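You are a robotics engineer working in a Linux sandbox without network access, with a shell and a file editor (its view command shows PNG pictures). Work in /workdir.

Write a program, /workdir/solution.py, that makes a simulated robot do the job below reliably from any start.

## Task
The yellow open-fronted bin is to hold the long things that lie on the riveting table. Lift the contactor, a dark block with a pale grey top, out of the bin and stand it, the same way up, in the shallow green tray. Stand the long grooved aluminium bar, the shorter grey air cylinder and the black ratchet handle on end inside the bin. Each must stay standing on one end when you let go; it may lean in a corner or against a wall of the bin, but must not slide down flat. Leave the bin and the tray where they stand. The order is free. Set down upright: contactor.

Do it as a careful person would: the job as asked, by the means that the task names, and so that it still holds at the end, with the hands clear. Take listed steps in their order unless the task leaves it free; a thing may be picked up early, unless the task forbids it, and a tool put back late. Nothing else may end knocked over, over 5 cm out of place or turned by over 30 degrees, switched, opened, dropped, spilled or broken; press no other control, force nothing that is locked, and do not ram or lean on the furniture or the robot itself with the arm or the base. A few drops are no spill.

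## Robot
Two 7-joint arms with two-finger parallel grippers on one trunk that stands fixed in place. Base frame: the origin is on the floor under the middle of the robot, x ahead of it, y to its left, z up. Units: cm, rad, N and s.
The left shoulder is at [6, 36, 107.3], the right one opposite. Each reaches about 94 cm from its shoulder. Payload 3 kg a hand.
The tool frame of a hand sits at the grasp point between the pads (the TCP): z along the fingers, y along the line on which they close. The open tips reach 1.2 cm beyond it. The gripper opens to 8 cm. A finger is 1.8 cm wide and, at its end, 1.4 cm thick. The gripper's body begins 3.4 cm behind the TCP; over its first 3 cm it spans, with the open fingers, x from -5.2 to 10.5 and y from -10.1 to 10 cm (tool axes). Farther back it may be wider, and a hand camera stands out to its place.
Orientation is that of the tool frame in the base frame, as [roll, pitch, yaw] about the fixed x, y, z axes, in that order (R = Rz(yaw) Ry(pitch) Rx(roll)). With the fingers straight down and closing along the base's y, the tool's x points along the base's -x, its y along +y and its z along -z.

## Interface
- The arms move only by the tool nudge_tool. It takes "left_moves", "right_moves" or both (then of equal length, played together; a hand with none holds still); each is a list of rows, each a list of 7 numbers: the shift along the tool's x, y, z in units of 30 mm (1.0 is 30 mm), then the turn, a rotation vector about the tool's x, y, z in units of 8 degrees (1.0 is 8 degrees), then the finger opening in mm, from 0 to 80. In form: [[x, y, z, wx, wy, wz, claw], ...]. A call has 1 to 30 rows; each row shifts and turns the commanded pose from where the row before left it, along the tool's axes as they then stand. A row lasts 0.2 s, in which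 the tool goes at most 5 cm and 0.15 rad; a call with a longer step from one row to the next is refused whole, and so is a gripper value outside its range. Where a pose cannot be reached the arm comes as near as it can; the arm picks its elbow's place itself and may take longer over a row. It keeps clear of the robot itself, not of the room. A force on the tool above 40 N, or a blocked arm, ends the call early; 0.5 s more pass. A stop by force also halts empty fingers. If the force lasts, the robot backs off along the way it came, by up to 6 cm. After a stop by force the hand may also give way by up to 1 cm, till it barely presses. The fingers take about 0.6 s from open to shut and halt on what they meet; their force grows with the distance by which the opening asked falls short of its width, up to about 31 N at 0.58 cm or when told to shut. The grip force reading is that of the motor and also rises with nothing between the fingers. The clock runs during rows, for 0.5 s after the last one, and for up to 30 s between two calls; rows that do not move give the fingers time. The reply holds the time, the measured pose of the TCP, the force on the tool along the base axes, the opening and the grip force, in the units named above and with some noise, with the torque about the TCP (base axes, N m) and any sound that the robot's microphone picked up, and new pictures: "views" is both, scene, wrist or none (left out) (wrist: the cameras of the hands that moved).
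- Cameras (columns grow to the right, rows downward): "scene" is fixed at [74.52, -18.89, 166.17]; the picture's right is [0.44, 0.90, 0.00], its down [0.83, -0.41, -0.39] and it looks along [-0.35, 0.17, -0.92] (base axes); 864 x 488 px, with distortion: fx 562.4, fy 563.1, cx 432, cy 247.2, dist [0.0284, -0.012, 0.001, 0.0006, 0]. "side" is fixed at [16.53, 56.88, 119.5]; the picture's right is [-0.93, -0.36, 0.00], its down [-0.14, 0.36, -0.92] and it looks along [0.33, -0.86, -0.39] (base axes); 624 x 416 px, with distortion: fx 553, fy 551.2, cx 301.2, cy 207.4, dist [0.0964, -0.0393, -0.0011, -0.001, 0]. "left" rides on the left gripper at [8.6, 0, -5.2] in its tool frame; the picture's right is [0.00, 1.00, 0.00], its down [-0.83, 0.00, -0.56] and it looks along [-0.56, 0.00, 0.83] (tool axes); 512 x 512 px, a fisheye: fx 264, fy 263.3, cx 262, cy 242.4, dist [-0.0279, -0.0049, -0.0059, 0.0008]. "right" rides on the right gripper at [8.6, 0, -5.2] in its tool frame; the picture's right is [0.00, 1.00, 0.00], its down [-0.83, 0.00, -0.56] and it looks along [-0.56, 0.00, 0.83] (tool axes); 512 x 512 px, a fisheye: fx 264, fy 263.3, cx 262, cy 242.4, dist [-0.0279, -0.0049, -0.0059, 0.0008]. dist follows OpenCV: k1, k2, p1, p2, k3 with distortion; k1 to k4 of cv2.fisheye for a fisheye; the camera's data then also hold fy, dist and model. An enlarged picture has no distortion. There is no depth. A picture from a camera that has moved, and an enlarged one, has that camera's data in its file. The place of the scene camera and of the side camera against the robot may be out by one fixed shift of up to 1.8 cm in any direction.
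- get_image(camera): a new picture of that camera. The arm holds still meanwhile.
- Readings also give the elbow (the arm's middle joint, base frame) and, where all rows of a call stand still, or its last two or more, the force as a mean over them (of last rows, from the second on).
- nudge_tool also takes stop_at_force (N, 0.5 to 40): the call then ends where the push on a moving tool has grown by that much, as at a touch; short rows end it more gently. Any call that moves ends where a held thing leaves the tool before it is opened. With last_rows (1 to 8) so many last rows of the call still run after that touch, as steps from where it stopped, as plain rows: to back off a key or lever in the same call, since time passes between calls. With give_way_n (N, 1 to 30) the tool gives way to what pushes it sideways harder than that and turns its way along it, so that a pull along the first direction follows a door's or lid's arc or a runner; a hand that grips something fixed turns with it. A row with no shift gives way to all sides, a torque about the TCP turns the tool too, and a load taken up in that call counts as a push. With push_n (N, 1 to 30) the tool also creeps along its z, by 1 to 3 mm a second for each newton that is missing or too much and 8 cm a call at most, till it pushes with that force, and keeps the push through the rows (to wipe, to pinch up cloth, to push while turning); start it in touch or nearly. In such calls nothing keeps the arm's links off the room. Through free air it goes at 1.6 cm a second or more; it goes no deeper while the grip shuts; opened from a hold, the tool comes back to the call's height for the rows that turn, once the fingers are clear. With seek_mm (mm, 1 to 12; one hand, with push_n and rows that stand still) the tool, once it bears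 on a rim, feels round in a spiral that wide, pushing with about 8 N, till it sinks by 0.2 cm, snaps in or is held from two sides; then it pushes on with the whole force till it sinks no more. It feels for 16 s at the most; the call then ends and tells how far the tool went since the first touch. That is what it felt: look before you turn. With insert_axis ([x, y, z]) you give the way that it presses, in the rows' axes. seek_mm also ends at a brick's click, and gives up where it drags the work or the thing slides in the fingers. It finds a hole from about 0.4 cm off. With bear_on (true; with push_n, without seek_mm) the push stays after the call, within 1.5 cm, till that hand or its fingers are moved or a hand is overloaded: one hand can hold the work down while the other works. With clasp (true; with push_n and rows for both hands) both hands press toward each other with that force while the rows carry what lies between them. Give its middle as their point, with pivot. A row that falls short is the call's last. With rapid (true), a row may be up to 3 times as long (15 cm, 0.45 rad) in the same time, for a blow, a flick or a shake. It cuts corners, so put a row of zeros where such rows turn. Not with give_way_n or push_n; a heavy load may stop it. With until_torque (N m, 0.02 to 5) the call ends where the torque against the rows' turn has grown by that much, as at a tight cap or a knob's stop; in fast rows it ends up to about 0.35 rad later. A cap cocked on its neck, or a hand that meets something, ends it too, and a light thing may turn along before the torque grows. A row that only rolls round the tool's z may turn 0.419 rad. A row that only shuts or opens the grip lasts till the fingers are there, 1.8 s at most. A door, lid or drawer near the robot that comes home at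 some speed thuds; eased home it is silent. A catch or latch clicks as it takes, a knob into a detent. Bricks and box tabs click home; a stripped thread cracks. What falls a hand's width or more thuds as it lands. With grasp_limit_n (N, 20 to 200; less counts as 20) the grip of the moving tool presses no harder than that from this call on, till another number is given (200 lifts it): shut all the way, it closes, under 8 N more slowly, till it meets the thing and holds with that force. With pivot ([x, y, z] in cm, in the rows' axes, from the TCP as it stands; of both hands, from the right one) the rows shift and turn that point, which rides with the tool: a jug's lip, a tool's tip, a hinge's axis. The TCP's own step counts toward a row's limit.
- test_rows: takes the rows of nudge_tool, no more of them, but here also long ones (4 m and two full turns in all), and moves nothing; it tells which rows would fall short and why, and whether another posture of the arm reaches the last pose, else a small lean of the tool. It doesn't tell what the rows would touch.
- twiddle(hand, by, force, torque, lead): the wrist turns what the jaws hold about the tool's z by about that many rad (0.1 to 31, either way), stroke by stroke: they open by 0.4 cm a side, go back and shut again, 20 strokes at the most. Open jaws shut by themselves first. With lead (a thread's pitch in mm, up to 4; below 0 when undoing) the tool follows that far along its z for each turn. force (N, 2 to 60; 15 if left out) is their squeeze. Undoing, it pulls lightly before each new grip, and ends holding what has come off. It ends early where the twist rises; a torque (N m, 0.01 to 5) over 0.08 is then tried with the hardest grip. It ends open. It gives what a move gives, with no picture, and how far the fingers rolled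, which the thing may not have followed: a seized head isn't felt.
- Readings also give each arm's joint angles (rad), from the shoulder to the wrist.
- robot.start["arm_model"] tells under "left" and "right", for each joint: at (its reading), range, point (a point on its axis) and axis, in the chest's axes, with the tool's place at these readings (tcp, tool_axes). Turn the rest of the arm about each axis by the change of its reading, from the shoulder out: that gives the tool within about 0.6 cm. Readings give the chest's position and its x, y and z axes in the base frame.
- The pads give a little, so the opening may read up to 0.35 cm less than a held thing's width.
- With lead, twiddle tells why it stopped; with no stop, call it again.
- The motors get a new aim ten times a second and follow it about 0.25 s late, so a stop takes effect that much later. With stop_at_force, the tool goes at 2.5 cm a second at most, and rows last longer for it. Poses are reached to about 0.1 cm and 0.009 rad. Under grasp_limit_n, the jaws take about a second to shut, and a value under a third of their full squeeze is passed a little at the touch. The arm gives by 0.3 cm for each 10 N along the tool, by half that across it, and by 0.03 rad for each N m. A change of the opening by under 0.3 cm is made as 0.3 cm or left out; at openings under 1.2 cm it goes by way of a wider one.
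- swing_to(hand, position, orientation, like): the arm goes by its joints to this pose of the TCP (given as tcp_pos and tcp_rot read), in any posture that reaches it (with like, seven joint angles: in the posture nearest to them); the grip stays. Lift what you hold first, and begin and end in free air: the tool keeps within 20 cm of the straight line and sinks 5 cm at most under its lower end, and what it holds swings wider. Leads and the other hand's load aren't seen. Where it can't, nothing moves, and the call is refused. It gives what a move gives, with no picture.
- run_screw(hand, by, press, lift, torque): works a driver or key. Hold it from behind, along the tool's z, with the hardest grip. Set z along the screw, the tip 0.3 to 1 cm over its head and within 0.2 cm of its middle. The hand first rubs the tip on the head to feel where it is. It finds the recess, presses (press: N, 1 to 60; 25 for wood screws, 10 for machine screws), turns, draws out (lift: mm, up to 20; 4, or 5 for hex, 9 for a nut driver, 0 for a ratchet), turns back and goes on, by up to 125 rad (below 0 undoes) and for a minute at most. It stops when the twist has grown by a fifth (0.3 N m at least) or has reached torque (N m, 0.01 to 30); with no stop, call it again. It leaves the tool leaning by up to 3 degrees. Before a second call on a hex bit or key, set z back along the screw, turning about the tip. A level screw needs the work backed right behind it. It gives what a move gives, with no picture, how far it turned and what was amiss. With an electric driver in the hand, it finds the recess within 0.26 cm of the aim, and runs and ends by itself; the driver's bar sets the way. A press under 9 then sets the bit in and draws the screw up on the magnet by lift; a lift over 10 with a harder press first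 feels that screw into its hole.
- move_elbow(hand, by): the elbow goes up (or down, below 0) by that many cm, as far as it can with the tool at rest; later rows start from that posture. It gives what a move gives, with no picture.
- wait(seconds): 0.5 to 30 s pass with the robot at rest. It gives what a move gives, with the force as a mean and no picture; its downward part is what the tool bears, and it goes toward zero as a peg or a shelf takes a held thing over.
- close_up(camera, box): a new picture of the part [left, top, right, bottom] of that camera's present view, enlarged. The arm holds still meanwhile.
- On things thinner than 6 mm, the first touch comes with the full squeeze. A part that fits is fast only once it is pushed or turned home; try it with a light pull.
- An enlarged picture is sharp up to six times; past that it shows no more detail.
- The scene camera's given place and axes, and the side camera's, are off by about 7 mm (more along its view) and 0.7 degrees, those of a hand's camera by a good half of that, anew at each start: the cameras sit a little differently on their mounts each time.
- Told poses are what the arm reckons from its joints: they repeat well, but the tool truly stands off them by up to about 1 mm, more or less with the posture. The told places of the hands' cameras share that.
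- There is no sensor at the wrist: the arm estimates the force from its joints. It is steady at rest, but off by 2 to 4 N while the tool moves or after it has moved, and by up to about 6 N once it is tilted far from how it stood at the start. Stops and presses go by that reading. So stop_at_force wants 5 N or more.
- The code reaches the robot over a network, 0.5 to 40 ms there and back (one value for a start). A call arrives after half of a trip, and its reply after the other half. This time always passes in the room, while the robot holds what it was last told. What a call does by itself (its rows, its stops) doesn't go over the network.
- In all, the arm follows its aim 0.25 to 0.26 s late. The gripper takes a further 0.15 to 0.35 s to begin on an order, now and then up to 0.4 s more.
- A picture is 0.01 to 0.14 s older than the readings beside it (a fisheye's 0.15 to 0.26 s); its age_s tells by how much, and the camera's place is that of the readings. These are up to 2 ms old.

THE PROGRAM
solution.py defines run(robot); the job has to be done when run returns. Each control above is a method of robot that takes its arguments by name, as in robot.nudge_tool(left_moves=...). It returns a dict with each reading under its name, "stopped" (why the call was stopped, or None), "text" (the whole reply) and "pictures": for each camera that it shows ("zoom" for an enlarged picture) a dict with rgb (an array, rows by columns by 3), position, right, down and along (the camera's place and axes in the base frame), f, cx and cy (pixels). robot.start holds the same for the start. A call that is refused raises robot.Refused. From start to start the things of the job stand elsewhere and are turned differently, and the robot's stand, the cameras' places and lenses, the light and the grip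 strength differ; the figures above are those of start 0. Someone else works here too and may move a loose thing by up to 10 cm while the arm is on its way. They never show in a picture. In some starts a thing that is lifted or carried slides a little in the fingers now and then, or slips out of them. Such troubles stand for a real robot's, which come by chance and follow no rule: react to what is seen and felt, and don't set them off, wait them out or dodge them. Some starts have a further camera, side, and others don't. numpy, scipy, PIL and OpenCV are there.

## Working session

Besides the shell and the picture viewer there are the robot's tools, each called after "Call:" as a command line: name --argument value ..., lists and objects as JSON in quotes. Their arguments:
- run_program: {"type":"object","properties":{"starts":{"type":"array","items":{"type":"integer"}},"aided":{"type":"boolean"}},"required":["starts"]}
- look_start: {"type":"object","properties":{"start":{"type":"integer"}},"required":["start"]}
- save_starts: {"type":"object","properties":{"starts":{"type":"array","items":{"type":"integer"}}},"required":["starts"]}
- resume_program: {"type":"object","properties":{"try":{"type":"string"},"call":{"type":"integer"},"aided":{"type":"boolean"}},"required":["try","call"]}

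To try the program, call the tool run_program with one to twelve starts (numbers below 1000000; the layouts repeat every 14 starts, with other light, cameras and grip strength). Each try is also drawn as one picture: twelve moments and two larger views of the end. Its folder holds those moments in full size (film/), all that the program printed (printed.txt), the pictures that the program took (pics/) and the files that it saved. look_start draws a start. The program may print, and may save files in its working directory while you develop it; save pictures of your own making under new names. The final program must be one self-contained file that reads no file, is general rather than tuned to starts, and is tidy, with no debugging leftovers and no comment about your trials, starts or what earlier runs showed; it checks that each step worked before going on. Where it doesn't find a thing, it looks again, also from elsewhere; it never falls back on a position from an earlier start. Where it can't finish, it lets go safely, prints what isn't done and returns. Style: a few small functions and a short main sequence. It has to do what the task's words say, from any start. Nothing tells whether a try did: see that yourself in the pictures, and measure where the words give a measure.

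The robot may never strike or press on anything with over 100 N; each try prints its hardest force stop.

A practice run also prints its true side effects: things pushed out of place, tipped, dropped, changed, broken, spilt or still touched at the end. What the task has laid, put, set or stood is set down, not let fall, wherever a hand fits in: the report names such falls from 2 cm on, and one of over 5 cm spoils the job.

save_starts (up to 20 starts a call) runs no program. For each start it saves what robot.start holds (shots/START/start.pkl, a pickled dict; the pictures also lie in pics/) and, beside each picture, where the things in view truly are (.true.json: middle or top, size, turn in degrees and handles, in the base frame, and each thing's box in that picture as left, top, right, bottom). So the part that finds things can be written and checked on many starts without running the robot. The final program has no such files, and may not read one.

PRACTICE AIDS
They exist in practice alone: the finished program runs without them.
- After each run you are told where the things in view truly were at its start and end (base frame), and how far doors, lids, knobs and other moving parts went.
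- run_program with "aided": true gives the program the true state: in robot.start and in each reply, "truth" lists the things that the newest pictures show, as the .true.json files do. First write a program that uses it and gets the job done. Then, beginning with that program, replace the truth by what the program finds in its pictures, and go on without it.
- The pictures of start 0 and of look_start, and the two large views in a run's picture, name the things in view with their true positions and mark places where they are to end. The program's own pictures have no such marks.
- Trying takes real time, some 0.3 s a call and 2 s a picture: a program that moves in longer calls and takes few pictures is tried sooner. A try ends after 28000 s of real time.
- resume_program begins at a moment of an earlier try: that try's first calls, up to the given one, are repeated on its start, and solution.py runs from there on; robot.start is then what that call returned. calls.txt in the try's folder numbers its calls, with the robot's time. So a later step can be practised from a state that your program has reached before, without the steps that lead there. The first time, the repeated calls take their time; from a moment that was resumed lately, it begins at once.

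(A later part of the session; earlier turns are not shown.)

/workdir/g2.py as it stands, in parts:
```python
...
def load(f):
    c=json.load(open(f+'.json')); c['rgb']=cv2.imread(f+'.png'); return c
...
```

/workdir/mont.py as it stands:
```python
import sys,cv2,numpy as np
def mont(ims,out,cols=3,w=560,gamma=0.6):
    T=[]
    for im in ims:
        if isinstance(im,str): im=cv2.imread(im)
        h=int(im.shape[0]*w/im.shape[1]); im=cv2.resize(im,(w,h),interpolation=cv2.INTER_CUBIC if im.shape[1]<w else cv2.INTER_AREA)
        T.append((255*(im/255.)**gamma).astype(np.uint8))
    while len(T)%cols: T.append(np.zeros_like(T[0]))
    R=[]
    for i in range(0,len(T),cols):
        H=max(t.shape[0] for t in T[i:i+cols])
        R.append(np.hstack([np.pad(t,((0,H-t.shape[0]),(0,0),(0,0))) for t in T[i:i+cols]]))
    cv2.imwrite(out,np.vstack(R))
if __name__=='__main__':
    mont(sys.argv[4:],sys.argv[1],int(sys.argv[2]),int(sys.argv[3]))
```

View /workdir/v/a.png

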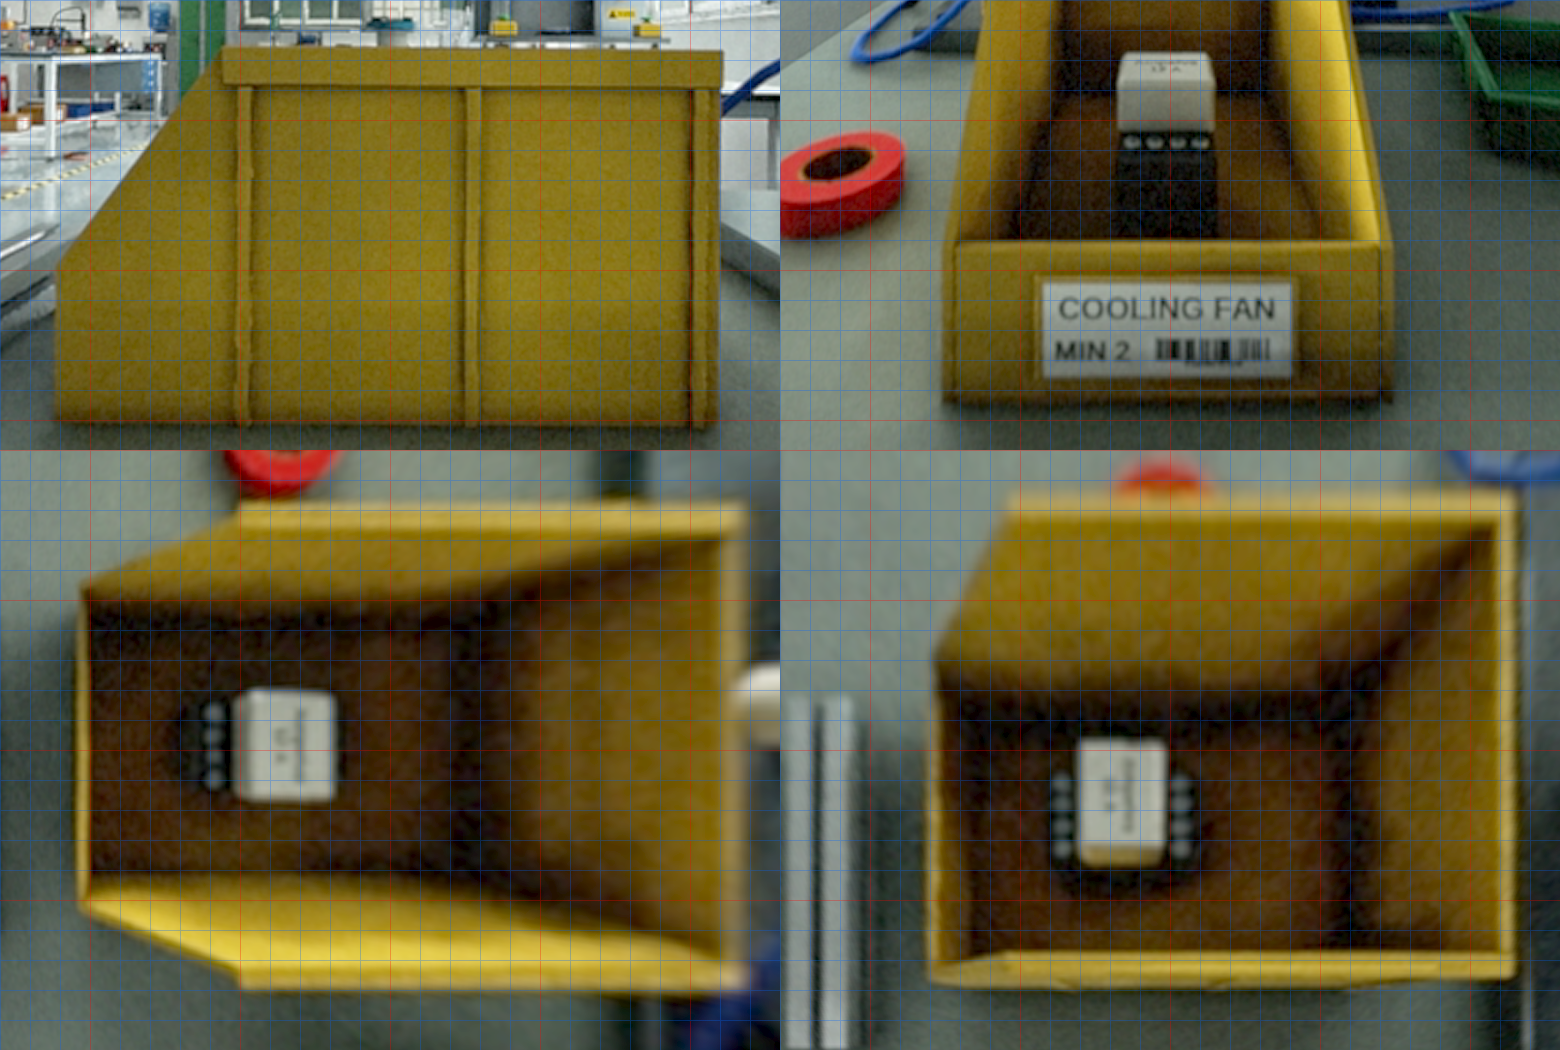

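View /workdir/v/b.png

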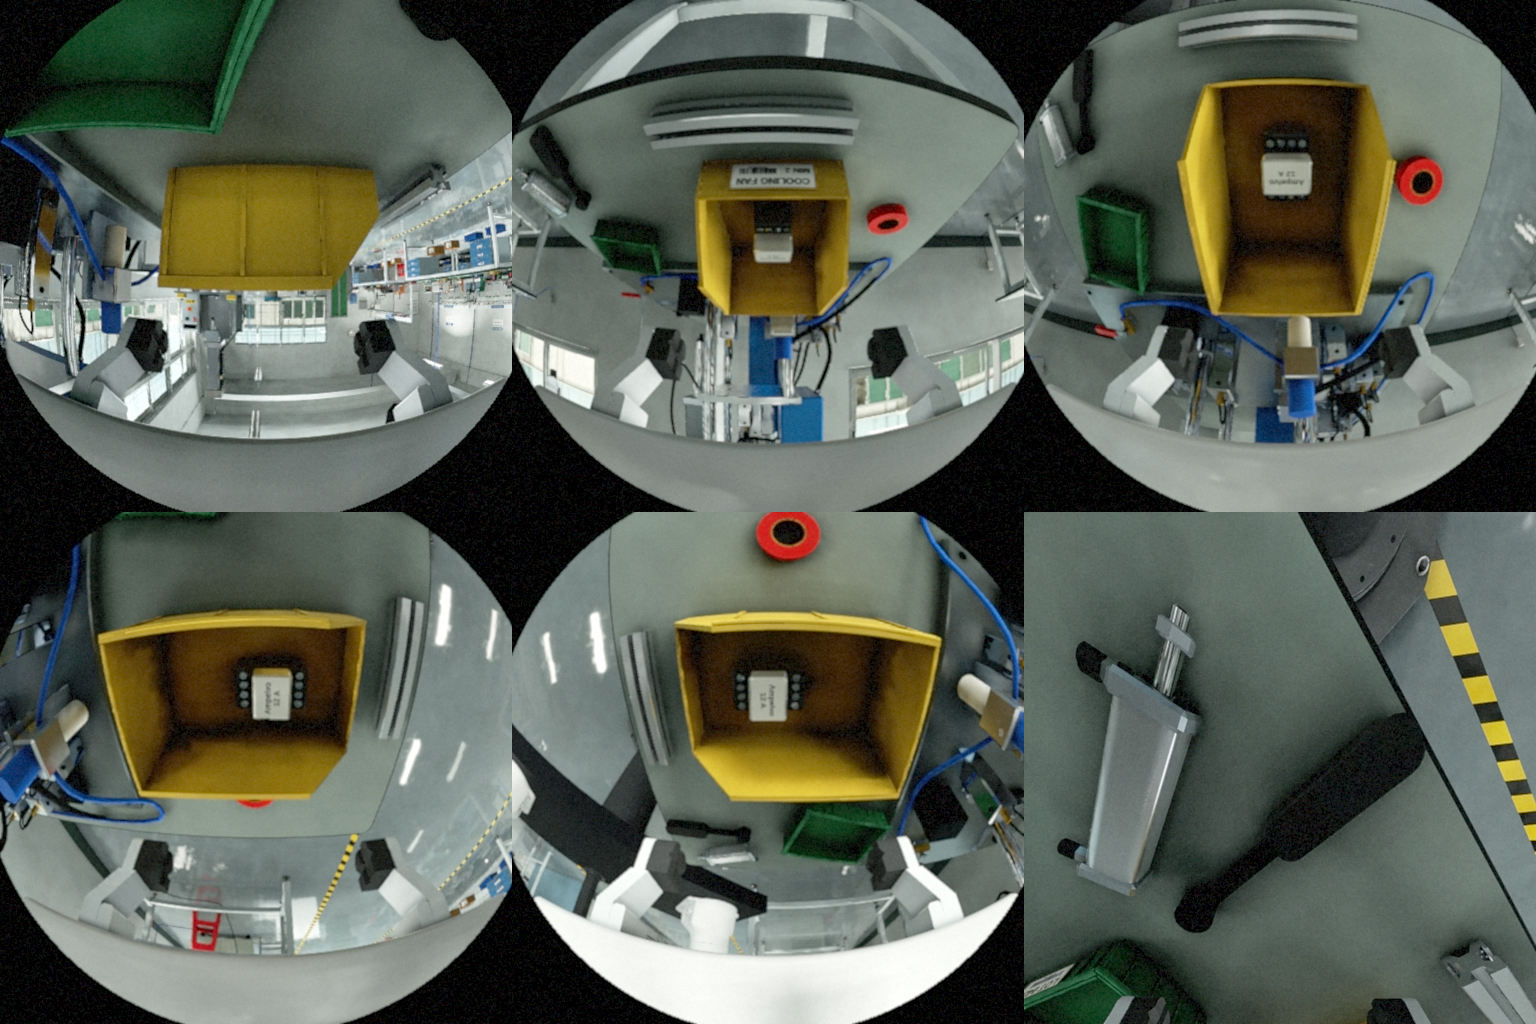

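```bash
cd /workdir; cat > solution.py <<'E'
import pickle, time
import numpy as np
from scipy.spatial import ConvexHull
from scipy.spatial.transform import Rotation as Rot
inv=np.linalg.inv
TABLE=75.0
def shift(x=0,y=0,z=0):
    T=np.eye(4); T[:3,3]=x,y,z; return T
def turn(axis,deg):
    T=np.eye(4); T[:3,:3]=Rot.from_euler(axis,deg,degrees=True).as_matrix(); return T
def apply(T,P): return P@T[:3,:3].T+T[:3,3]
def box(x,y,z): return np.array([(a,b,c) for a in x for b in y for c in z],float)
def pm(a): return (-a,a)
def cheek(s): return np.array([(s*x,y,z) for x in (7.2,7.9) for y,z in ((-11,0),(-11,5.2),(-5.5,12.5),(11,12.5),(11,0))])
SHAPES={'bin':[cheek(1),cheek(-1),box(pm(7.6),(10.6,11),(0,12.5)),box(pm(7.6),(-11,-10.6),(0,5.2))],
 'tray':[box(pm(7.9),(s*5.2,s*5.9),(0,3.7)) for s in pm(1)]+[box((s*7.2,s*7.9),pm(5.9),(0,3.7)) for s in pm(1)],
 'contactor':[box(pm(2.2),pm(3.5),(0,4.8)),box(pm(2.2),pm(1.85),(4.8,7.2))],
 'bar':[box(pm(1.5),pm(1.5),(0,17.8))],'cylinder':[box(pm(1.35),pm(1.35),(0,9.3)),box(pm(.5),pm(.5),(9.3,12))],
 'ratchet':[box(pm(1.1),pm(1.3),(0,15.6))],'tape':[box(pm(3),pm(3),(0,1.8))]}
PLANES={n:[np.unique(ConvexHull(v).equations.round(6),axis=0) for v in s] for n,s in SHAPES.items()}
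def fill(x,y,z,step=1.0):
    g=np.stack(np.meshgrid(*[np.linspace(a,b,int(np.ceil(abs(b-a)/step))+1) for a,b in (x,y,z)],indexing='ij'),-1)
    m=np.ones(g.shape[:3],bool); m[1:-1,1:-1,1:-1]=False
    return g[m]
def ring(r,z): a=np.linspace(0,2*np.pi,int(3*r),endpoint=False); return np.c_[r*np.cos(a),r*np.sin(a),np.full(len(a),z)]
BODY=np.vstack([fill(pm(1.9),pm(10.2),(-3.4,-11)),fill((-5.3,-3.1),pm(1.6),(-4.6,-8.2)),apply(shift(8.5,0,-5.6)@turn('y',-34),fill(pm(1.3),pm(1.3),(0,-2.6))),
   np.linspace((2.7,0,-9),(8,0,-7),6),ring(4.5,-11),ring(9,-12),ring(12,-16.5),ring(14.5,-21),ring(13,-26)])
def hand_points(gap):
    g=gap/2
    return np.vstack([BODY]+[fill(pm(.9),(s*g,s*(g+1.4)),(1.2,-.6)) for s in pm(1)]+[fill(pm(1),(s*(g+.9),s*(g+2.7)),(-1.8,-3.4)) for s in pm(1)])
def clearance(P,world):
    c=P[:,2].min()-TABLE+0.6
    for n,T in world.items():
        Q=apply(inv(T),P)
        for E in PLANES[n]: c=min(c,(Q@E[:,:3].T+E[:,3]).max(1).min())
    return c
NAMES={'stacking bin':'bin','finished parts tray':'tray','contactor':'contactor','profile offcut':'bar','air cylinder':'cylinder','ratchet handle':'ratchet','insulating tape':'tape'}
LEN={'bar':17.8,'cylinder':12,'ratchet':15.7}
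SHOULDER={'left':np.array([6,36,107.3]),'right':np.array([6,-36,107.3])}
DOWN=turn('y',180)
def heading(T):
    y=T[:3,1]; return np.degrees(np.arctan2(-y[0],y[1]))
def wrap(a): return (a+180)%360-180
def bearing(h,T):
    d=T[:3,3]-SHOULDER[h]; return np.degrees(np.arctan2(d[1],d[0]))
def roll(h,T):
    return wrap((heading(T)-bearing(h,T))*(1 if h=='left' else -1)+45)
def unwound(h,T): return (roll(h,T)-45)*(1 if h=='left' else -1)+bearing(h,T)
def between(h,A,B,pivot=np.eye(4),dp=4.0,da=7.5):
    ya,yb=unwound(h,A),unwound(h,B)
    Ra,Rb=(turn('z',-ya)@A)[:3,:3],(turn('z',-yb)@B)[:3,:3]
    rv=Rot.from_matrix(Ra.T@Rb).as_rotvec()
    pa,pb=(A@pivot)[:3,3],(B@pivot)[:3,3]
    ang=np.hypot(yb-ya,np.degrees(np.linalg.norm(rv)))
    n=max(1,int(np.ceil(max((np.linalg.norm(pb-pa)+np.radians(ang)*np.linalg.norm(pivot[:3,3]))/dp,ang/da))))
    out=[]
    for t in np.arange(1,n+1)/n:
        T=turn('z',ya+t*(yb-ya)); T[:3,:3]=T[:3,:3]@Ra@Rot.from_rotvec(rv*t).as_matrix()
        T[:3,3]=pa+t*(pb-pa)-T[:3,:3]@pivot[:3,3]; out.append(T)
    return out
def rows(A,poses,gap):
    out=[]
    for B in poses:
        D=inv(A)@B; A=B
        out.append([float(v) for v in (*D[:3,3]/3,*Rot.from_matrix(D[:3,:3]).as_rotvec(degrees=True)/8,gap*10)])
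    return out
def at_height(T,z): T=T.copy(); T[2,3]=z; return T
def stretch(h,T):
    p=T[:3,3]-21*T[:3,2]; d=SHOULDER[h]+[0,0,20]-p; d-=T[:3,2]*(d@T[:3,2])
    return np.linalg.norm(p+8.8*d/np.linalg.norm(d)-SHOULDER[h])
class Rig:
    def __init__(s,robot): s.robot=robot; s.rd=robot.start; s.world={}; s.log=[]; s.raw={}; s.take(robot.start)
    def take(s,r):
        for t in r.get('truth',[]):
            n=NAMES.get(t['name'])
            if not n: continue
            s.raw[n]=t
            T=shift(*t['centre'])@turn('z',t['yaw'])
            if n in LEN: T=T@turn('y',90)@turn('z',180)@shift(z=-LEN[n]/2)
            else: T=T@shift(z=-t['size'][2]/2)
            if n in LEN and t['size'][2]>5 or t.get('tilt',0)>45 and n in LEN: T=shift(*t['centre'][:2],75.4)
            s.world[n]=T
        if r.get('pictures') and 'time' in s.rd: s.log.append(dict(rd={k:v for k,v in s.rd.items() if k not in('pictures','truth')},pics=r['pictures'],truth=r.get('truth')))
    def pose(s,h):
        T=shift(*s.rd[h+'_tcp_pos']); T[:3,:3]=Rot.from_euler('xyz',s.rd[h+'_tcp_rot']).as_matrix(); return T
    def play(s,h,poses,gap,**k):
        for i in range(0,len(poses),30):
            s.rd=s.robot.nudge_tool(**{h+'_moves':rows(s.pose(h),poses[i:i+30],gap)},**k)
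            if s.rd['stopped']: print('   STOP',s.rd['stopped'],s.rd['time']); return False
        D=inv(poses[-1])@s.pose(h)
        e,a=np.linalg.norm(D[:3,3]),Rot.from_matrix(D[:3,:3]).magnitude()
        if e>.4 or a>.03: print('   SHORT',e,a,s.rd['text'])
        return True
    def go(s,h,way,gap,pivot=np.eye(4),dp=4.0,da=7.5,**k):
        poses=[s.pose(h)]
        for B in way: poses+=between(h,poses[-1],B,pivot,dp,da)
        return s.play(h,poses[1:],gap,**k)
    def say(s,h,tag):
        r=s.rd; print(' ',tag,'t',r['time'],'z',r[h+'_tcp_pos'],'gap',r[h+'_finger_gap'],r[h+'_grasp_force'],'F',r[h+'_contact_force'],'q',np.round(r[h+'_joint angles'],2).tolist(),[l for l in r['text'].split('\n') if 'sound' in l or 'hear' in l])
    def look(s,c): s.take(s.robot.get_image(camera=c))
    def test(s,h,way):
        poses=[s.pose(h)]
        for B in way: poses+=between(h,poses[-1],B,dp=40,da=45)
        t=time.time()
        try: r=s.robot.test_rows(**{h+'_moves':rows(poses[0],poses[1:],8)})
        except s.robot.Refused as e: print('   refused',e); return False
        ok=not any('fall short' in k for k in r)
        print('   test',len(poses),round(time.time()-t,2),r['text'][:230])
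        return ok
    def park(s,h):
        sg=1 if h=='left' else -1
        s.go(h,[at_height(s.pose(h),max(103,s.pose(h)[2,3])),shift(42,sg*42,108)@DOWN],8)
def grasps(name,T):
    if name=='contactor':
        return [(0.02*abs(t-5),T@shift(z=6.5)@turn('z',f)@DOWN@turn('y',t)) for f in (0,180) for t in (2,5,9)]
    out=[]
    ends=[T] if name!='bar' else [T,T@shift(z=17.8)@turn('x',180)]
    for E in ends:
        for th in (45,35):
            along={'bar':15.6,'cylinder':7.6,'ratchet':14.3}[name]
            G=shift(*(E@shift(z=along))[:2,3],TABLE+1.85)@turn('z',np.degrees(np.arctan2(E[1,2],E[0,2])))@DOWN@turn('y',th)
            out.append((0.03*abs(th-45),G,E))
    return out
def goals(name,world):
    if name=='contactor': return [(0.05*np.hypot(x,y),world['tray']@shift(x,y,.3)@turn('z',a)) for a in range(0,360,30) for x in (-2,0,2) for y in (0,)]
    x,y={'bar':(3,4),'ratchet':(-3,4),'cylinder':(0,-6.4)}[name]
    return [(0.02*abs(a),world['bin']@shift(x,y,.4)@turn('z',a-90)) for a in (0,-15,15,-30,30)]
def strain(h,T): return max(0,stretch(h,T)-62)*.1+max(0,abs(roll(h,T))-140)*.03+(100 if stretch(h,T)>72 else 0)
def plan(rig,name):
    others={n:T for n,T in rig.world.items() if n!=name}
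    C=[]
    for g in grasps(name,rig.world[name]):
        G=g[1]; T=g[2] if len(g)>2 else rig.world[name]
        c=clearance(apply(G,hand_points(6)),others)
        if c<.3: print('   grasp blocked',round(c,2)); continue
        held=inv(G)@T
        for cg,goal in goals(name,rig.world):
            P=goal@inv(held); pts=apply(P,hand_points(5)); c2=clearance(pts,others)
            if c2<.3: continue
            back=max(0,apply(inv(rig.world['bin']),pts)[:,1].max()-14)*.05
            for h in ('left','right'):
                C.append((g[0]+cg+back+strain(h,G)+strain(h,P)-min(c,1.5)-min(c2,1.5),h,G,P,held,c,c2))
    C.sort(key=lambda c:c[0])
    for cost,h,G,P,held,c,c2 in C[:12]:
        if cost>50: break
        print('   cand',h,round(cost,2),'clear',round(c,2),round(c2,2),'stretch',round(stretch(h,G)),round(stretch(h,P)),'roll',round(roll(h,G)),round(roll(h,P)))
        H=20 if name=='cylinder' else 14
        if rig.test(h,[at_height(G,100),G,shift(z=H)@G,shift(z=H)@P,P]): return h,G,P,held,H
def run(robot):
    rig=Rig(robot)
    for h in ('left','right'): rig.park(h)
    rig.look('scene')
    for name in ('contactor','ratchet','bar','cylinder'):
      for attempt in range(3):
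        print(name,attempt,rig.raw[name])
        p=plan(rig,name)
        if not p: print('NO PLAN',name); break
        h,G,P,held,H=p
        T0=rig.world[name]
        rig.go(h,[at_height(G,100)],6); rig.look(h)
        rig.go(h,[shift(z=9 if name=='contactor' else 5)@G],6); rig.look(h)
        if np.linalg.norm(rig.world[name]-T0)>.4:
            print('  MOVED',rig.raw[name]); rig.park(h); continue
        rig.go(h,[G],6,dp=1.5); rig.say(h,'at'); rig.look(h)
        rig.play(h,[G]*3,0); rig.say(h,'shut'); rig.look(h)
        ok=rig.go(h,[shift(z=H)@G],0,dp=2.5); rig.say(h,'lift'); rig.look(h); print('    ',rig.raw[name], (rig.pose(h)@held@shift(z=LEN.get(name,7.2)/2))[:3,3].round(1))
        if ok: ok=rig.go(h,[shift(z=H)@P],0,pivot=held,dp=3,da=6); rig.say(h,'carry'); rig.look(h); print('    ',rig.raw[name],(rig.pose(h)@held@shift(z=LEN.get(name,7.2)/2))[:3,3].round(1))
        if ok: ok=rig.go(h,[shift(z=1.5)@P],0,dp=2); rig.say(h,'low'); rig.look(h); print('    ',rig.raw[name],(rig.pose(h)@held@shift(z=LEN.get(name,7.2)/2))[:3,3].round(1))
        if rig.rd[h+'_finger_gap']<.5:
            print('  LOST'); rig.look('scene'); rig.park(h); rig.look('scene'); continue
        rig.go(h,[shift(z=-.7)@P],0,dp=.15,stop_at_force=6); rig.say(h,'touch'); print('    dz',(rig.pose(h)-P)[2,3])
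        g=rig.rd[h+'_finger_gap']
        rig.play(h,[rig.pose(h)]*3,g+2.2); rig.say(h,'open'); rig.look(h); print('    ',rig.raw[name])
        rig.go(h,[shift(z=8)@rig.pose(h)],g+2.2,dp=1.5); rig.look(h)
        rig.park(h); rig.look('scene'); print('    ',rig.raw[name])
        break
    pickle.dump(rig.log,open('log.pkl','wb'))
E
```

```text
(no output)
```

Call:
run_program --starts '[0]' --aided true

```text
start 0: the program ran to its end; ended at 98 s after 71 calls; force stops 0; side effects: none; picture: runs/006_start0/film.png
truly, at the start (base frame, cm): contactor middle [68.4, 0.5, 79.0], turned -135.0 degrees; done tray top [57.3, -26.3, 75.3], turned -63.0 degrees; air cylinder middle [37.8, -17.1, 76.3], turned 151.0 degrees; bin top [69.8, -0.9, 75.4], turned -135.0 degrees; profile offcut middle [56.0, 10.1, 76.5], turned -135.0 degrees; ratchet handle middle [41.1, -10.7, 76.1], turned -49.0 degrees; spin riveter air valve middle [64.1, -46.2, 81.1], turned to 0.0 degrees (shut 0.0, open 90.0); finished parts tray middle [57.3, -26.3, 76.8], turned -63.0 degrees; stacking bin middle [69.8, -0.9, 81.2], turned -135.0 degrees; insulating tape middle [81.8, 11.1, 75.9], turned -135.0 degrees; spin riveter peening head middle [89.8, -53.0, 98.9], slid to 0.0 (shut 0.0, open 6.0)
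truly, at the end (base frame, cm): contactor middle [57.3, -26.3, 78.9], turned 147.0 degrees; done tray top [57.3, -26.3, 75.3], turned -63.0 degrees; air cylinder middle [65.5, 5.7, 76.7], turned -156.0 degrees; bin top [70.1, -0.7, 75.4], turned -137.0 degrees; profile offcut middle [70.6, -5.6, 84.3], turned 134.0 degrees; ratchet handle middle [41.1, -10.7, 76.1], turned -49.0 degrees; spin riveter air valve middle [64.1, -46.2, 81.1], turned to 0.0 degrees (shut 0.0, open 90.0); finished parts tray middle [57.3, -26.3, 76.8], turned -63.0 degrees
truly, parts that move: spin riveter air valve turns from 0 (shut) to 90 (open) degrees: 0 at the start, 0 to 0 on the way, 0 at the end; spin riveter peening head slides from 0 (shut) to 60 (open) mm: 0 at the start, 0 to 0 on the way, 0 at the end; spin riveter loading slide slides from 0 (shut) to 140 (open) mm: 0 at the start, 0 to 0 on the way, 0 at the end
 0.39, 1.81, 0.15, -0.13, -0.5] []
    dz 0.03999999999999204
  open t 56.8 z [70.21, -5.63, 90.98] gap 5.19 0.2 F [0.7, 1.5, 0.1] q [0.24, 0.74, 0.39, 1.81, 0.15, -0.13, -0.5] []
     {'name': 'profile offcut', 'centre': [70.4, -5.7, 84.3], 'size': [17.8, 3.0, 3.0], 'yaw': -99.0, 'tilt': 90, 'foot_top_z': [75.4, 93.2]}
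     {'name': 'profile offcut', 'centre': [70.4, -5.7, 84.3], 'size': [17.8, 3.0, 3.0], 'yaw': -99.0, 'tilt': 90, 'foot_top_z': [75.4, 93.2]}
cylinder 0 {'name': 'air cylinder', 'centre': [37.8, -17.1, 76.3], 'size': [12.0, 2.7, 2.7], 'yaw': 151.0, 'tilt': 0, 'foot_top_z': [75.0, 77.7]}
   cand left -2.21 clear 0.71 1.55 stretch 46 49 roll -104 29
   test 14 0.34 every row is in reach
  at t 73.0 z [36.43, -16.25, 76.87] gap 6.0 0.3 F [2.4, -0.1, 1.9] q [0.69, 0.68, 0.38, 2.07, -2.16, 0.62, -0.71] []
  shut t 74.1 z [36.37, -16.28, 76.76] gap 2.7 29.7 F [1.7, 0.2, -0.4] q [0.7, 0.69, 0.38, 2.07, -2.15, 0.62, -0.72] []
  lift t 76.4 z [36.37, -16.33, 96.92] gap 2.7 31.3 F [2.3, 0.9, -3.8] q [0.62, 0.2, 0.43, 2.23, -1.56, 0.44, -1.24] []
     {'name': 'air cylinder', 'centre': [37.6, -17.0, 96.5], 'size': [12.0, 2.7, 2.7], 'yaw': 151.0, 'tilt': 0, 'foot_top_z': [95.1, 97.8]} [ 37.8 -17.1  96.4]
  carry t 84.0 z [64.81, 3.91, 102.97] gap 2.7 31.2 F [0.6, 0.7, -3.3] q [0.0, 0.27, 0.6, 2.12, 0.88, 0.04, -1.14] []
     {'name': 'air cylinder', 'centre': [65.1, 3.7, 101.6], 'size': [12.0, 2.7, 2.7], 'yaw': -62.0, 'tilt': 90, 'foot_top_z': [95.5, 107.6]} [ 65.2   3.5 101.4]
  low t 86.5 z [64.89, 4.03, 84.5] gap 2.7 31.0 F [0.8, 0.4, -1.9] q [-0.31, 0.98, 1.01, 2.04, 0.79, -0.46, -1.53] []
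     {'name': 'air cylinder', 'centre': [65.1, 3.8, 83.0], 'size': [12.0, 2.7, 2.7], 'yaw': -1.0, 'tilt': 90, 'foot_top_z': [77.0, 89.1]} [65.3  3.6 82.9]
   STOP stopped in row 14 (left hand): the force on the tool changed by as much as was asked; the commanded pose now lies on the row's line, as far along as the tool got 89.8
  touch t 89.8 z [64.84, 4.02, 82.92] gap 2.7 31.1 F [1.6, 0.8, -2.9] q [-0.3, 1.03, 1.0, 2.03, 0.74, -0.49, -1.52] []
    dz -0.030000000000001137
  open t 91.4 z [64.84, 4.01, 82.92] gap 4.89 0.0 F [1.6, 0.8, 0.2] q [-0.3, 1.03, 1.0, 2.03, 0.74, -0.49, -1.52] []
     {'name': 'air cylinder', 'centre': [65.1, 3.8, 81.4], 'size': [12.0, 2.7, 2.7], 'yaw': -135.0, 'tilt': 90, 'foot_top_z': [75.4, 87.4]}
     {'name': 'air cylinder', 'centre': [65.5, 5.7, 76.7], 'size': [12.0, 2.7, 2.7], 'yaw': -156.0, 'tilt': 90, 'foot_top_z': [75.4, 78.1]}
```

```bash
cd /workdir; df -h . | tail -1; du -sh runs/006*; sed "s/'name': '[a-z ]*', //" runs/006_start0/printed.txt | cut -c1-260
```

```text
/dev/vda        252G  1.6G   80G   2% /
47M	runs/006_start0
contactor 0 {'centre': [68.4, 0.5, 79.0], 'size': [4.4, 7.2, 7.2], 'yaw': -135.0, 'tilt': 0, 'foot_top_z': [75.4, 82.6]}
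   cand right -1.62 clear 0.8 1.77 stretch 61 42 roll -150 -91
   test 12 0.94 every row is in reach
  at t 14.5 z [68.4, 0.47, 81.84] gap 6.0 0.1 F [-0.8, -1.3, -0.2] q [0.34, 0.81, 0.21, 1.6, -0.18, 0.6, -3.31] []
  shut t 16.1 z [68.42, 0.47, 81.95] gap 3.39 30.6 F [-2.0, -0.9, 0.3] q [0.34, 0.81, 0.21, 1.6, -0.18, 0.6, -3.31] []
  lift t 17.9 z [68.33, 0.48, 95.9] gap 3.39 30.8 F [0.7, -1.8, -2.7] q [0.31, 0.58, 0.26, 1.59, -0.13, 0.83, -3.33] []
     {'centre': [68.4, 0.5, 92.9], 'size': [4.4, 7.2, 7.2], 'yaw': -135.0, 'tilt': 0, 'foot_top_z': [89.3, 96.5]} [68.3  0.5 93. ]
  carry t 21.0 z [57.38, -26.29, 95.74] gap 3.39 31.3 F [-1.3, -0.4, -2.0] q [0.27, 0.04, -0.06, 2.37, -0.19, 0.62, -2.22] []
     {'centre': [57.4, -26.3, 92.8], 'size': [4.4, 7.2, 7.2], 'yaw': 147.0, 'tilt': 0, 'foot_top_z': [89.2, 96.4]} [ 57.4 -26.3  92.8]
  low t 22.9 z [57.3, -26.35, 83.28] gap 3.39 30.6 F [-1.8, -1.3, -2.6] q [0.26, 0.33, -0.08, 2.39, -0.27, 0.32, -2.13] []
     {'centre': [57.3, -26.3, 80.3], 'size': [4.4, 7.2, 7.2], 'yaw': 147.0, 'tilt': 0, 'foot_top_z': [76.7, 83.9]} [ 57.3 -26.4  80.4]
   STOP stopped in row 12 (right hand): the force on the tool changed by as much as was asked; the commanded pose now lies on the row's line, as far along as the tool got 25.9
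  touch t 25.9 z [57.23, -26.27, 81.86] gap 3.39 31.2 F [-0.3, -1.9, -1.2] q [0.3, 0.37, -0.11, 2.38, -0.25, 0.29, -2.14] []
    dz 0.10999999999999943
  open t 27.4 z [57.24, -26.27, 81.86] gap 5.61 0.0 F [-0.2, -2.0, 1.2] q [0.3, 0.37, -0.11, 2.38, -0.25, 0.29, -2.14] []
     {'centre': [57.3, -26.3, 78.9], 'size': [4.4, 7.2, 7.2], 'yaw': 147.0, 'tilt': 0, 'foot_top_z': [75.3, 82.5]}
     {'centre': [57.3, -26.3, 78.9], 'size': [4.4, 7.2, 7.2], 'yaw': 147.0, 'tilt': 0, 'foot_top_z': [75.3, 82.5]}
ratchet 0 {'centre': [41.1, -10.7, 76.1], 'size': [15.7, 2.6, 2.2], 'yaw': -49.0, 'tilt': 0, 'foot_top_z': [75.0, 77.2]}
   grasp blocked -0.84
   grasp blocked -0.69
NO PLAN ratchet
bar 0 {'centre': [56.0, 10.1, 76.5], 'size': [17.8, 3.0, 3.0], 'yaw': -135.0, 'tilt': 0, 'foot_top_z': [75.0, 78.0]}
   grasp blocked -0.1
   grasp blocked -0.33
   cand left -2.47 clear 0.97 2.02 stretch 48 56 roll -56 33
   test 11 0.29 every row is in reach
  at t 41.6 z [51.31, 5.33, 76.87] gap 6.0 0.0 F [1.6, 1.5, -2.6] q [0.61, 0.64, 0.17, 2.07, -1.26, 0.94, -0.56] []
  shut t 43.3 z [51.24, 5.35, 76.79] gap 3.0 30.4 F [1.3, 1.5, -2.1] q [0.61, 0.64, 0.17, 2.08, -1.27, 0.94, -0.56] []
  lift t 45.0 z [51.28, 5.42, 90.82] gap 3.0 31.1 F [-0.6, 1.2, -4.5] q [0.56, 0.31, 0.23, 2.18, -1.07, 1.03, -0.81] []
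     {'centre': [55.9, 10.2, 90.4], 'size': [17.8, 3.0, 3.0], 'yaw': -135.0, 'tilt': 1, 'foot_top_z': [88.9, 92.0]} [56.  10.2 90.4]
  carry t 50.1 z [70.15, -5.74, 105.03] gap 3.0 31.0 F [0.4, 0.5, -3.0] q [0.26, 0.48, 0.37, 1.82, 0.18, 0.11, -0.45] []
     {'centre': [70.5, -5.8, 98.3], 'size': [17.8, 3.0, 3.0], 'yaw': -154.0, 'tilt': 90, 'foot_top_z': [89.4, 107.3]} [70.5 -6.  98.3]
  low t 52.0 z [70.23, -5.6, 92.38] gap 3.0 30.6 F [2.8, 0.5, -1.7] q [0.24, 0.71, 0.39, 1.82, 0.16, -0.1, -0.49] []
     {'centre': [70.4, -5.7, 85.7], 'size': [17.8, 3.0, 3.0], 'yaw': 38.0, 'tilt': 90, 'foot_top_z': [76.8, 94.6]} [70.4 -5.9 85.7]
   STOP stopped in row 14 (left hand): the force on the tool changed by as much as was asked; the commanded pose now lies on the row's line, as far along as the tool got 55.3
  touch t 55.3 z [70.24, -5.58, 90.99] gap 3.0 31.4 F [1.1, 0.1, 0.3] q [0.25, 0.74, 0.39, 1.81, 0.15, -0.13, -0.5] []
    dz 0.03999999999999204
  open t 56.8 z [70.21, -5.63, 90.98] gap 5.19 0.2 F [0.7, 1.5, 0.1] q [0.24, 0.74, 0.39, 1.81, 0.15, -0.13, -0.5] []
     {'centre': [70.4, -5.7, 84.3], 'size': [17.8, 3.0, 3.0], 'yaw': -99.0, 'tilt': 90, 'foot_top_z': [75.4, 93.2]}
     {'centre': [70.4, -5.7, 84.3], 'size': [17.8, 3.0, 3.0], 'yaw': -99.0, 'tilt': 90, 'foot_top_z': [75.4, 93.2]}
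cylinder 0 {'centre': [37.8, -17.1, 76.3], 'size': [12.0, 2.7, 2.7], 'yaw': 151.0, 'tilt': 0, 'foot_top_z': [75.0, 77.7]}
   cand left -2.21 clear 0.71 1.55 stretch 46 49 roll -104 29
   test 14 0.34 every row is in reach
  at t 73.0 z [36.43, -16.25, 76.87] gap 6.0 0.3 F [2.4, -0.1, 1.9] q [0.69, 0.68, 0.38, 2.07, -2.16, 0.62, -0.71] []
  shut t 74.1 z [36.37, -16.28, 76.76] gap 2.7 29.7 F [1.7, 0.2, -0.4] q [0.7, 0.69, 0.38, 2.07, -2.15, 0.62, -0.72] []
  lift t 76.4 z [36.37, -16.33, 96.92] gap 2.7 31.3 F [2.3, 0.9, -3.8] q [0.62, 0.2, 0.43, 2.23, -1.56, 0.44, -1.24] []
     {'centre': [37.6, -17.0, 96.5], 'size': [12.0, 2.7, 2.7], 'yaw': 151.0, 'tilt': 0, 'foot_top_z': [95.1, 97.8]} [ 37.8 -17.1  96.4]
  carry t 84.0 z [64.81, 3.91, 102.97] gap 2.7 31.2 F [0.6, 0.7, -3.3] q [0.0, 0.27, 0.6, 2.12, 0.88, 0.04, -1.14] []
     {'centre': [65.1, 3.7, 101.6], 'size': [12.0, 2.7, 2.7], 'yaw': -62.0, 'tilt': 90, 'foot_top_z': [95.5, 107.6]} [ 65.2   3.5 101.4]
  low t 86.5 z [64.89, 4.03, 84.5] gap 2.7 31.0 F [0.8, 0.4, -1.9] q [-0.31, 0.98, 1.01, 2.04, 0.79, -0.46, -1.53] []
     {'centre': [65.1, 3.8, 83.0], 'size': [12.0, 2.7, 2.7], 'yaw': -1.0, 'tilt': 90, 'foot_top_z': [77.0, 89.1]} [65.3  3.6 82.9]
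   STOP stopped in row 14 (left hand): the force on the tool changed by as much as was asked; the commanded pose now lies on the row's line, as far along as the tool got 89.8
  touch t 89.8 z [64.84, 4.02, 82.92] gap 2.7 31.1 F [1.6, 0.8, -2.9] q [-0.3, 1.03, 1.0, 2.03, 0.74, -0.49, -1.52] []
    dz -0.030000000000001137
  open t 91.4 z [64.84, 4.01, 82.92] gap 4.89 0.0 F [1.6, 0.8, 0.2] q [-0.3, 1.03, 1.0, 2.03, 0.74, -0.49, -1.52] []
     {'centre': [65.1, 3.8, 81.4], 'size': [12.0, 2.7, 2.7], 'yaw': -135.0, 'tilt': 90, 'foot_top_z': [75.4, 87.4]}
     {'centre': [65.5, 5.7, 76.7], 'size': [12.0, 2.7, 2.7], 'yaw': -156.0, 'tilt': 90, 'foot_top_z': [75.4, 78.1]}
```

```bash
cd /workdir; P=runs/006_start0; tail -12 $P/calls.txt; ls $P/film; python3 mont.py v/a.png 4 420 $(ls $P/pics/*left.png | tail -8) $(ls $P/film/*.png | tail -4)
```

```text
60 83.1 s nudge_tool
61 84.0 s nudge_tool
62 84.0 s get_image
63 86.5 s nudge_tool
64 86.5 s get_image
65 89.8 s nudge_tool
66 91.4 s nudge_tool
67 91.4 s get_image
68 93.1 s nudge_tool
69 93.1 s get_image
70 97.5 s nudge_tool
71 97.6 s get_image
00_0s.png
01_11s.png
02_16s.png
03_29s.png
04_34s.png
05_50s.png
06_55s.png
07_63s.png
08_76s.png
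09_90s.png
10_98s.png
11_98s.png
```

View /workdir/v/a.png

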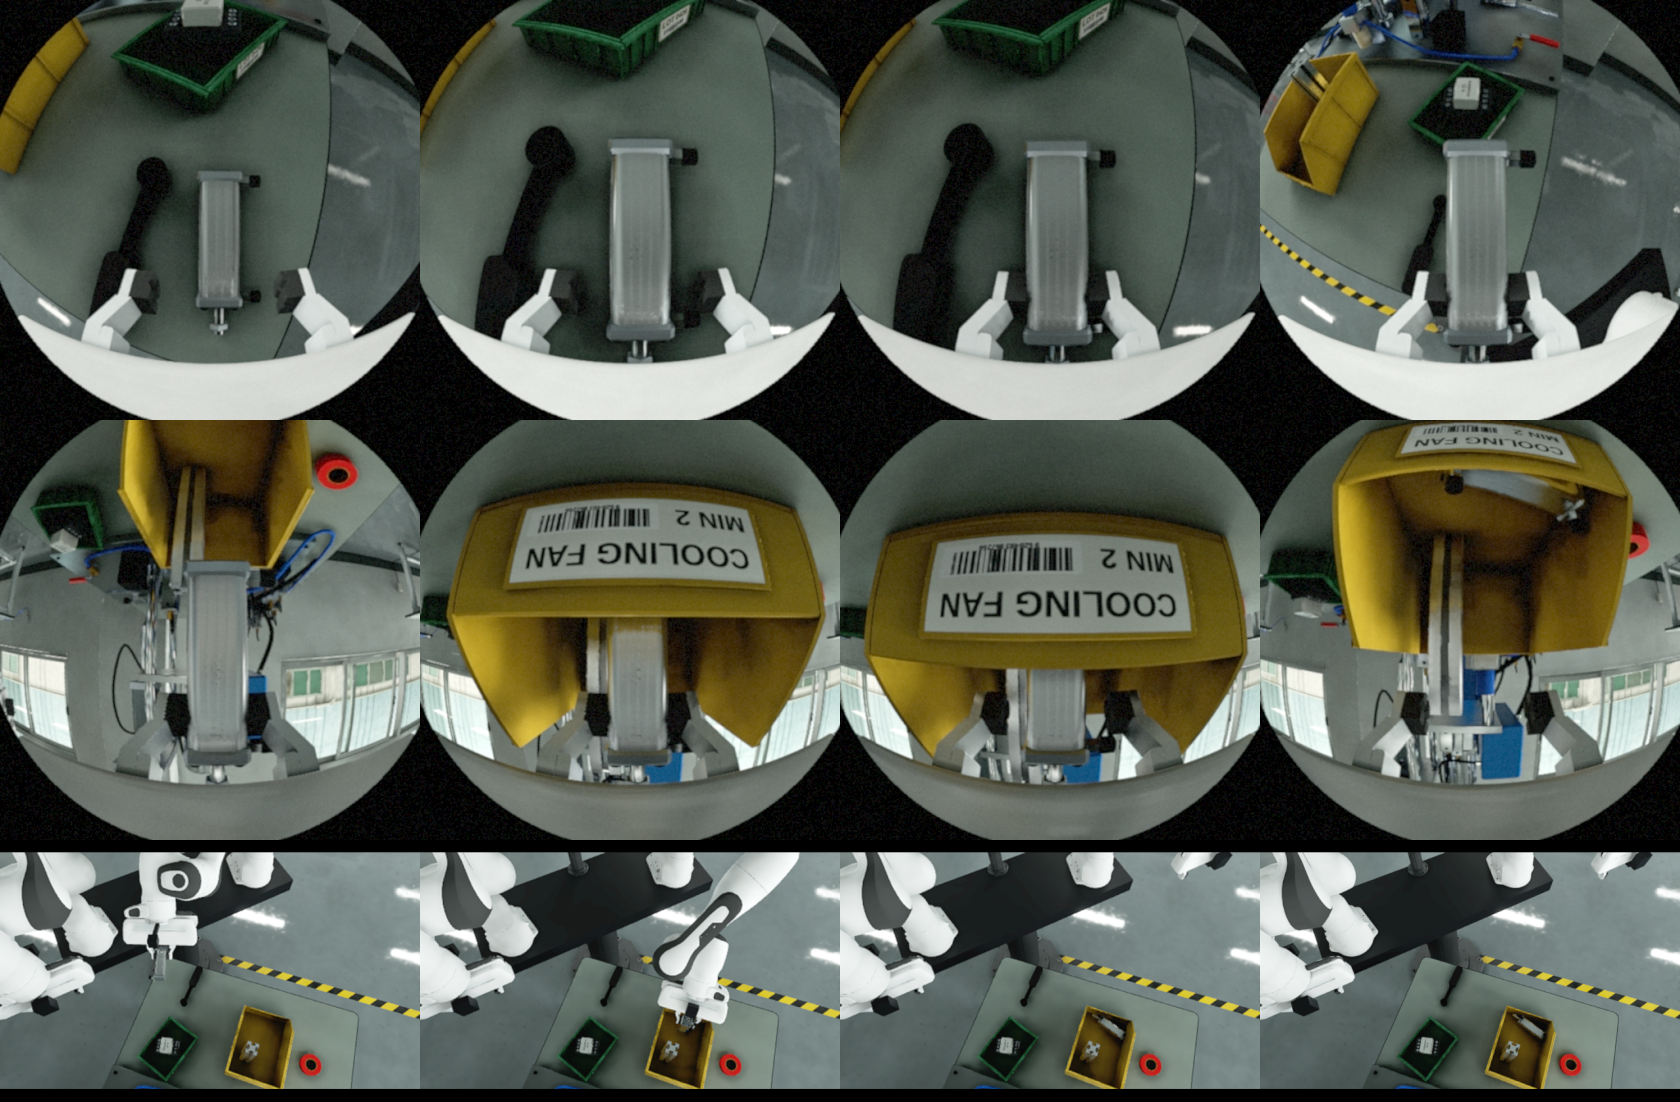

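```bash
cd /workdir; python3 -c "
import pickle
L=pickle.load(open('runs/006_start0/log.pkl','rb'))
for e in L[-7:]:
    r=e['rd']; print(r['time'],r['left_tcp_pos'],r['left_tcp_rot'],r['left_joint angles'],r['left_elbow'],[(t['name'][:5],t['centre'],t['yaw']) for t in e['truth'] if t['name'] in('stacking bin','air cylinder','profile offcut')]); 
print(L[-3]['rd']['text']);print(L[-2]['rd']['text'])
" | grep -v "^right\|^chest"
```

```text
74.1 [36.37, -16.28, 76.76] [-3.142, -0.782, -0.51] [0.695, 0.686, 0.377, 2.07, -2.15, 0.618, -0.716] [24.01, 17.11, 126.9] [('air c', [37.6, -16.9, 76.4], 151.0), ('profi', [70.4, -5.7, 84.3], -99.0), ('stack', [69.8, -0.9, 81.2], -135.0)]
76.4 [36.37, -16.33, 96.92] [-3.136, -0.779, -0.506] [0.621, 0.199, 0.429, 2.231, -1.56, 0.436, -1.237] [15.1, 25.3, 136.82] [('air c', [37.6, -17.0, 96.5], 151.0), ('profi', [70.4, -5.7, 84.3], -99.0), ('stack', [69.8, -0.9, 81.2], -135.0)]
84.0 [64.81, 3.91, 102.97] [3.136, 0.784, 2.349] [0.002, 0.272, 0.597, 2.122, 0.885, 0.045, -1.141] [21.09, 31.31, 135.9] [('air c', [65.1, 3.7, 101.6], -62.0), ('profi', [70.4, -5.7, 84.3], -99.0), ('stack', [69.8, -0.9, 81.2], -135.0)]
86.5 [64.89, 4.03, 84.5] [-3.137, 0.787, 2.358] [-0.312, 0.983, 1.011, 2.037, 0.789, -0.456, -1.532] [35.47, 38.11, 121.2] [('air c', [65.1, 3.8, 83.0], -1.0), ('profi', [70.4, -5.7, 84.3], -99.0), ('stack', [69.8, -0.9, 81.2], -135.0)]
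91.4 [64.84, 4.01, 82.92] [-3.14, 0.785, 2.364] [-0.305, 1.031, 1.002, 2.026, 0.744, -0.487, -1.52] [36.11, 38.18, 119.7] [('air c', [65.1, 3.8, 81.4], -135.0), ('profi', [70.4, -5.7, 84.3], -165.0), ('stack', [69.8, -0.9, 81.2], -135.0)]
93.1 [64.88, 4.0, 90.91] [-3.14, 0.785, 2.365] [-0.272, 0.733, 0.965, 2.075, 0.925, -0.323, -1.471] [31.5, 36.11, 127.6] [('air c', [65.5, 5.7, 76.7], -156.0), ('profi', [70.6, -5.6, 84.3], -137.0), ('stack', [70.1, -0.7, 81.2], -137.0)]
97.5 [42.22, 42.06, 107.96] [3.142, -0.003, 3.14] [-0.288, -0.572, 0.113, 2.599, 0.066, 1.115, -0.227] [-3.52, 32.2, 138.27] [('air c', [65.5, 5.7, 76.7], -156.0), ('profi', [70.6, -5.6, 84.3], 134.0)]
time: 91.4
left_tcp_pos: [64.84, 4.01, 82.92]
left_tcp_rot: [-3.14, 0.785, 2.364]
left_contact_force: [1.6, 0.8, 0.2]
left_mean force: [1.55, 0.8, -0.33]
left_ft_torque: [-0.09, 0.06, -0.21]
left_finger_gap: 4.89
left_grasp_force: 0.0
left_joint angles: [-0.305, 1.031, 1.002, 2.026, 0.744, -0.487, -1.52]
left_elbow: [36.11, 38.18, 119.7]
left joints allow a turn about the tool's z of: [4.189, -3.84]
time: 93.1
left_tcp_pos: [64.88, 4.0, 90.91]
left_tcp_rot: [-3.14, 0.785, 2.365]
left_contact_force: [1.6, 2.0, 0.0]
left_ft_torque: [-0.15, 0.03, -0.25]
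left_finger_gap: 4.89
left_grasp_force: 0.1
left_joint angles: [-0.272, 0.733, 0.965, 2.075, 0.925, -0.323, -1.471]
left_elbow: [31.5, 36.11, 127.6]
left joints allow a turn about the tool's z of: [4.712, -4.189]
```

View /workdir/runs/006_start0/film/09_90s.png

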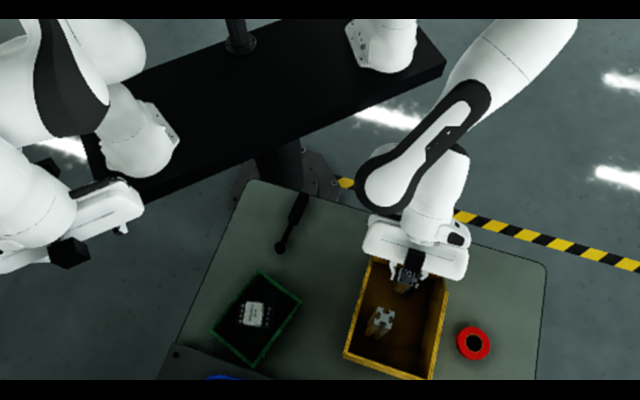

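```bash
cd /workdir; cp solution.py aided1.py; sed -n '/^def run/q;p' aided1.py > base1.py; cat base1.py > solution.py; cat >> solution.py <<'E'
def run(robot):
    rig=Rig.__new__(Rig); rig.robot=robot; rig.world={}; rig.log=[]; rig.raw={}
    rig.rd=robot.wait(seconds=1); h='left'
    for i in range(8):
        rig.go(h,[shift(z=.5)@rig.pose(h)],4.9,dp=.5); rig.look(h); t=rig.raw['cylinder']; print(rig.rd['left_tcp_pos'],t['centre'],t['tilt'],t['foot_top_z'],rig.rd['left_contact_force'])
E
```

```text
(no output)
```

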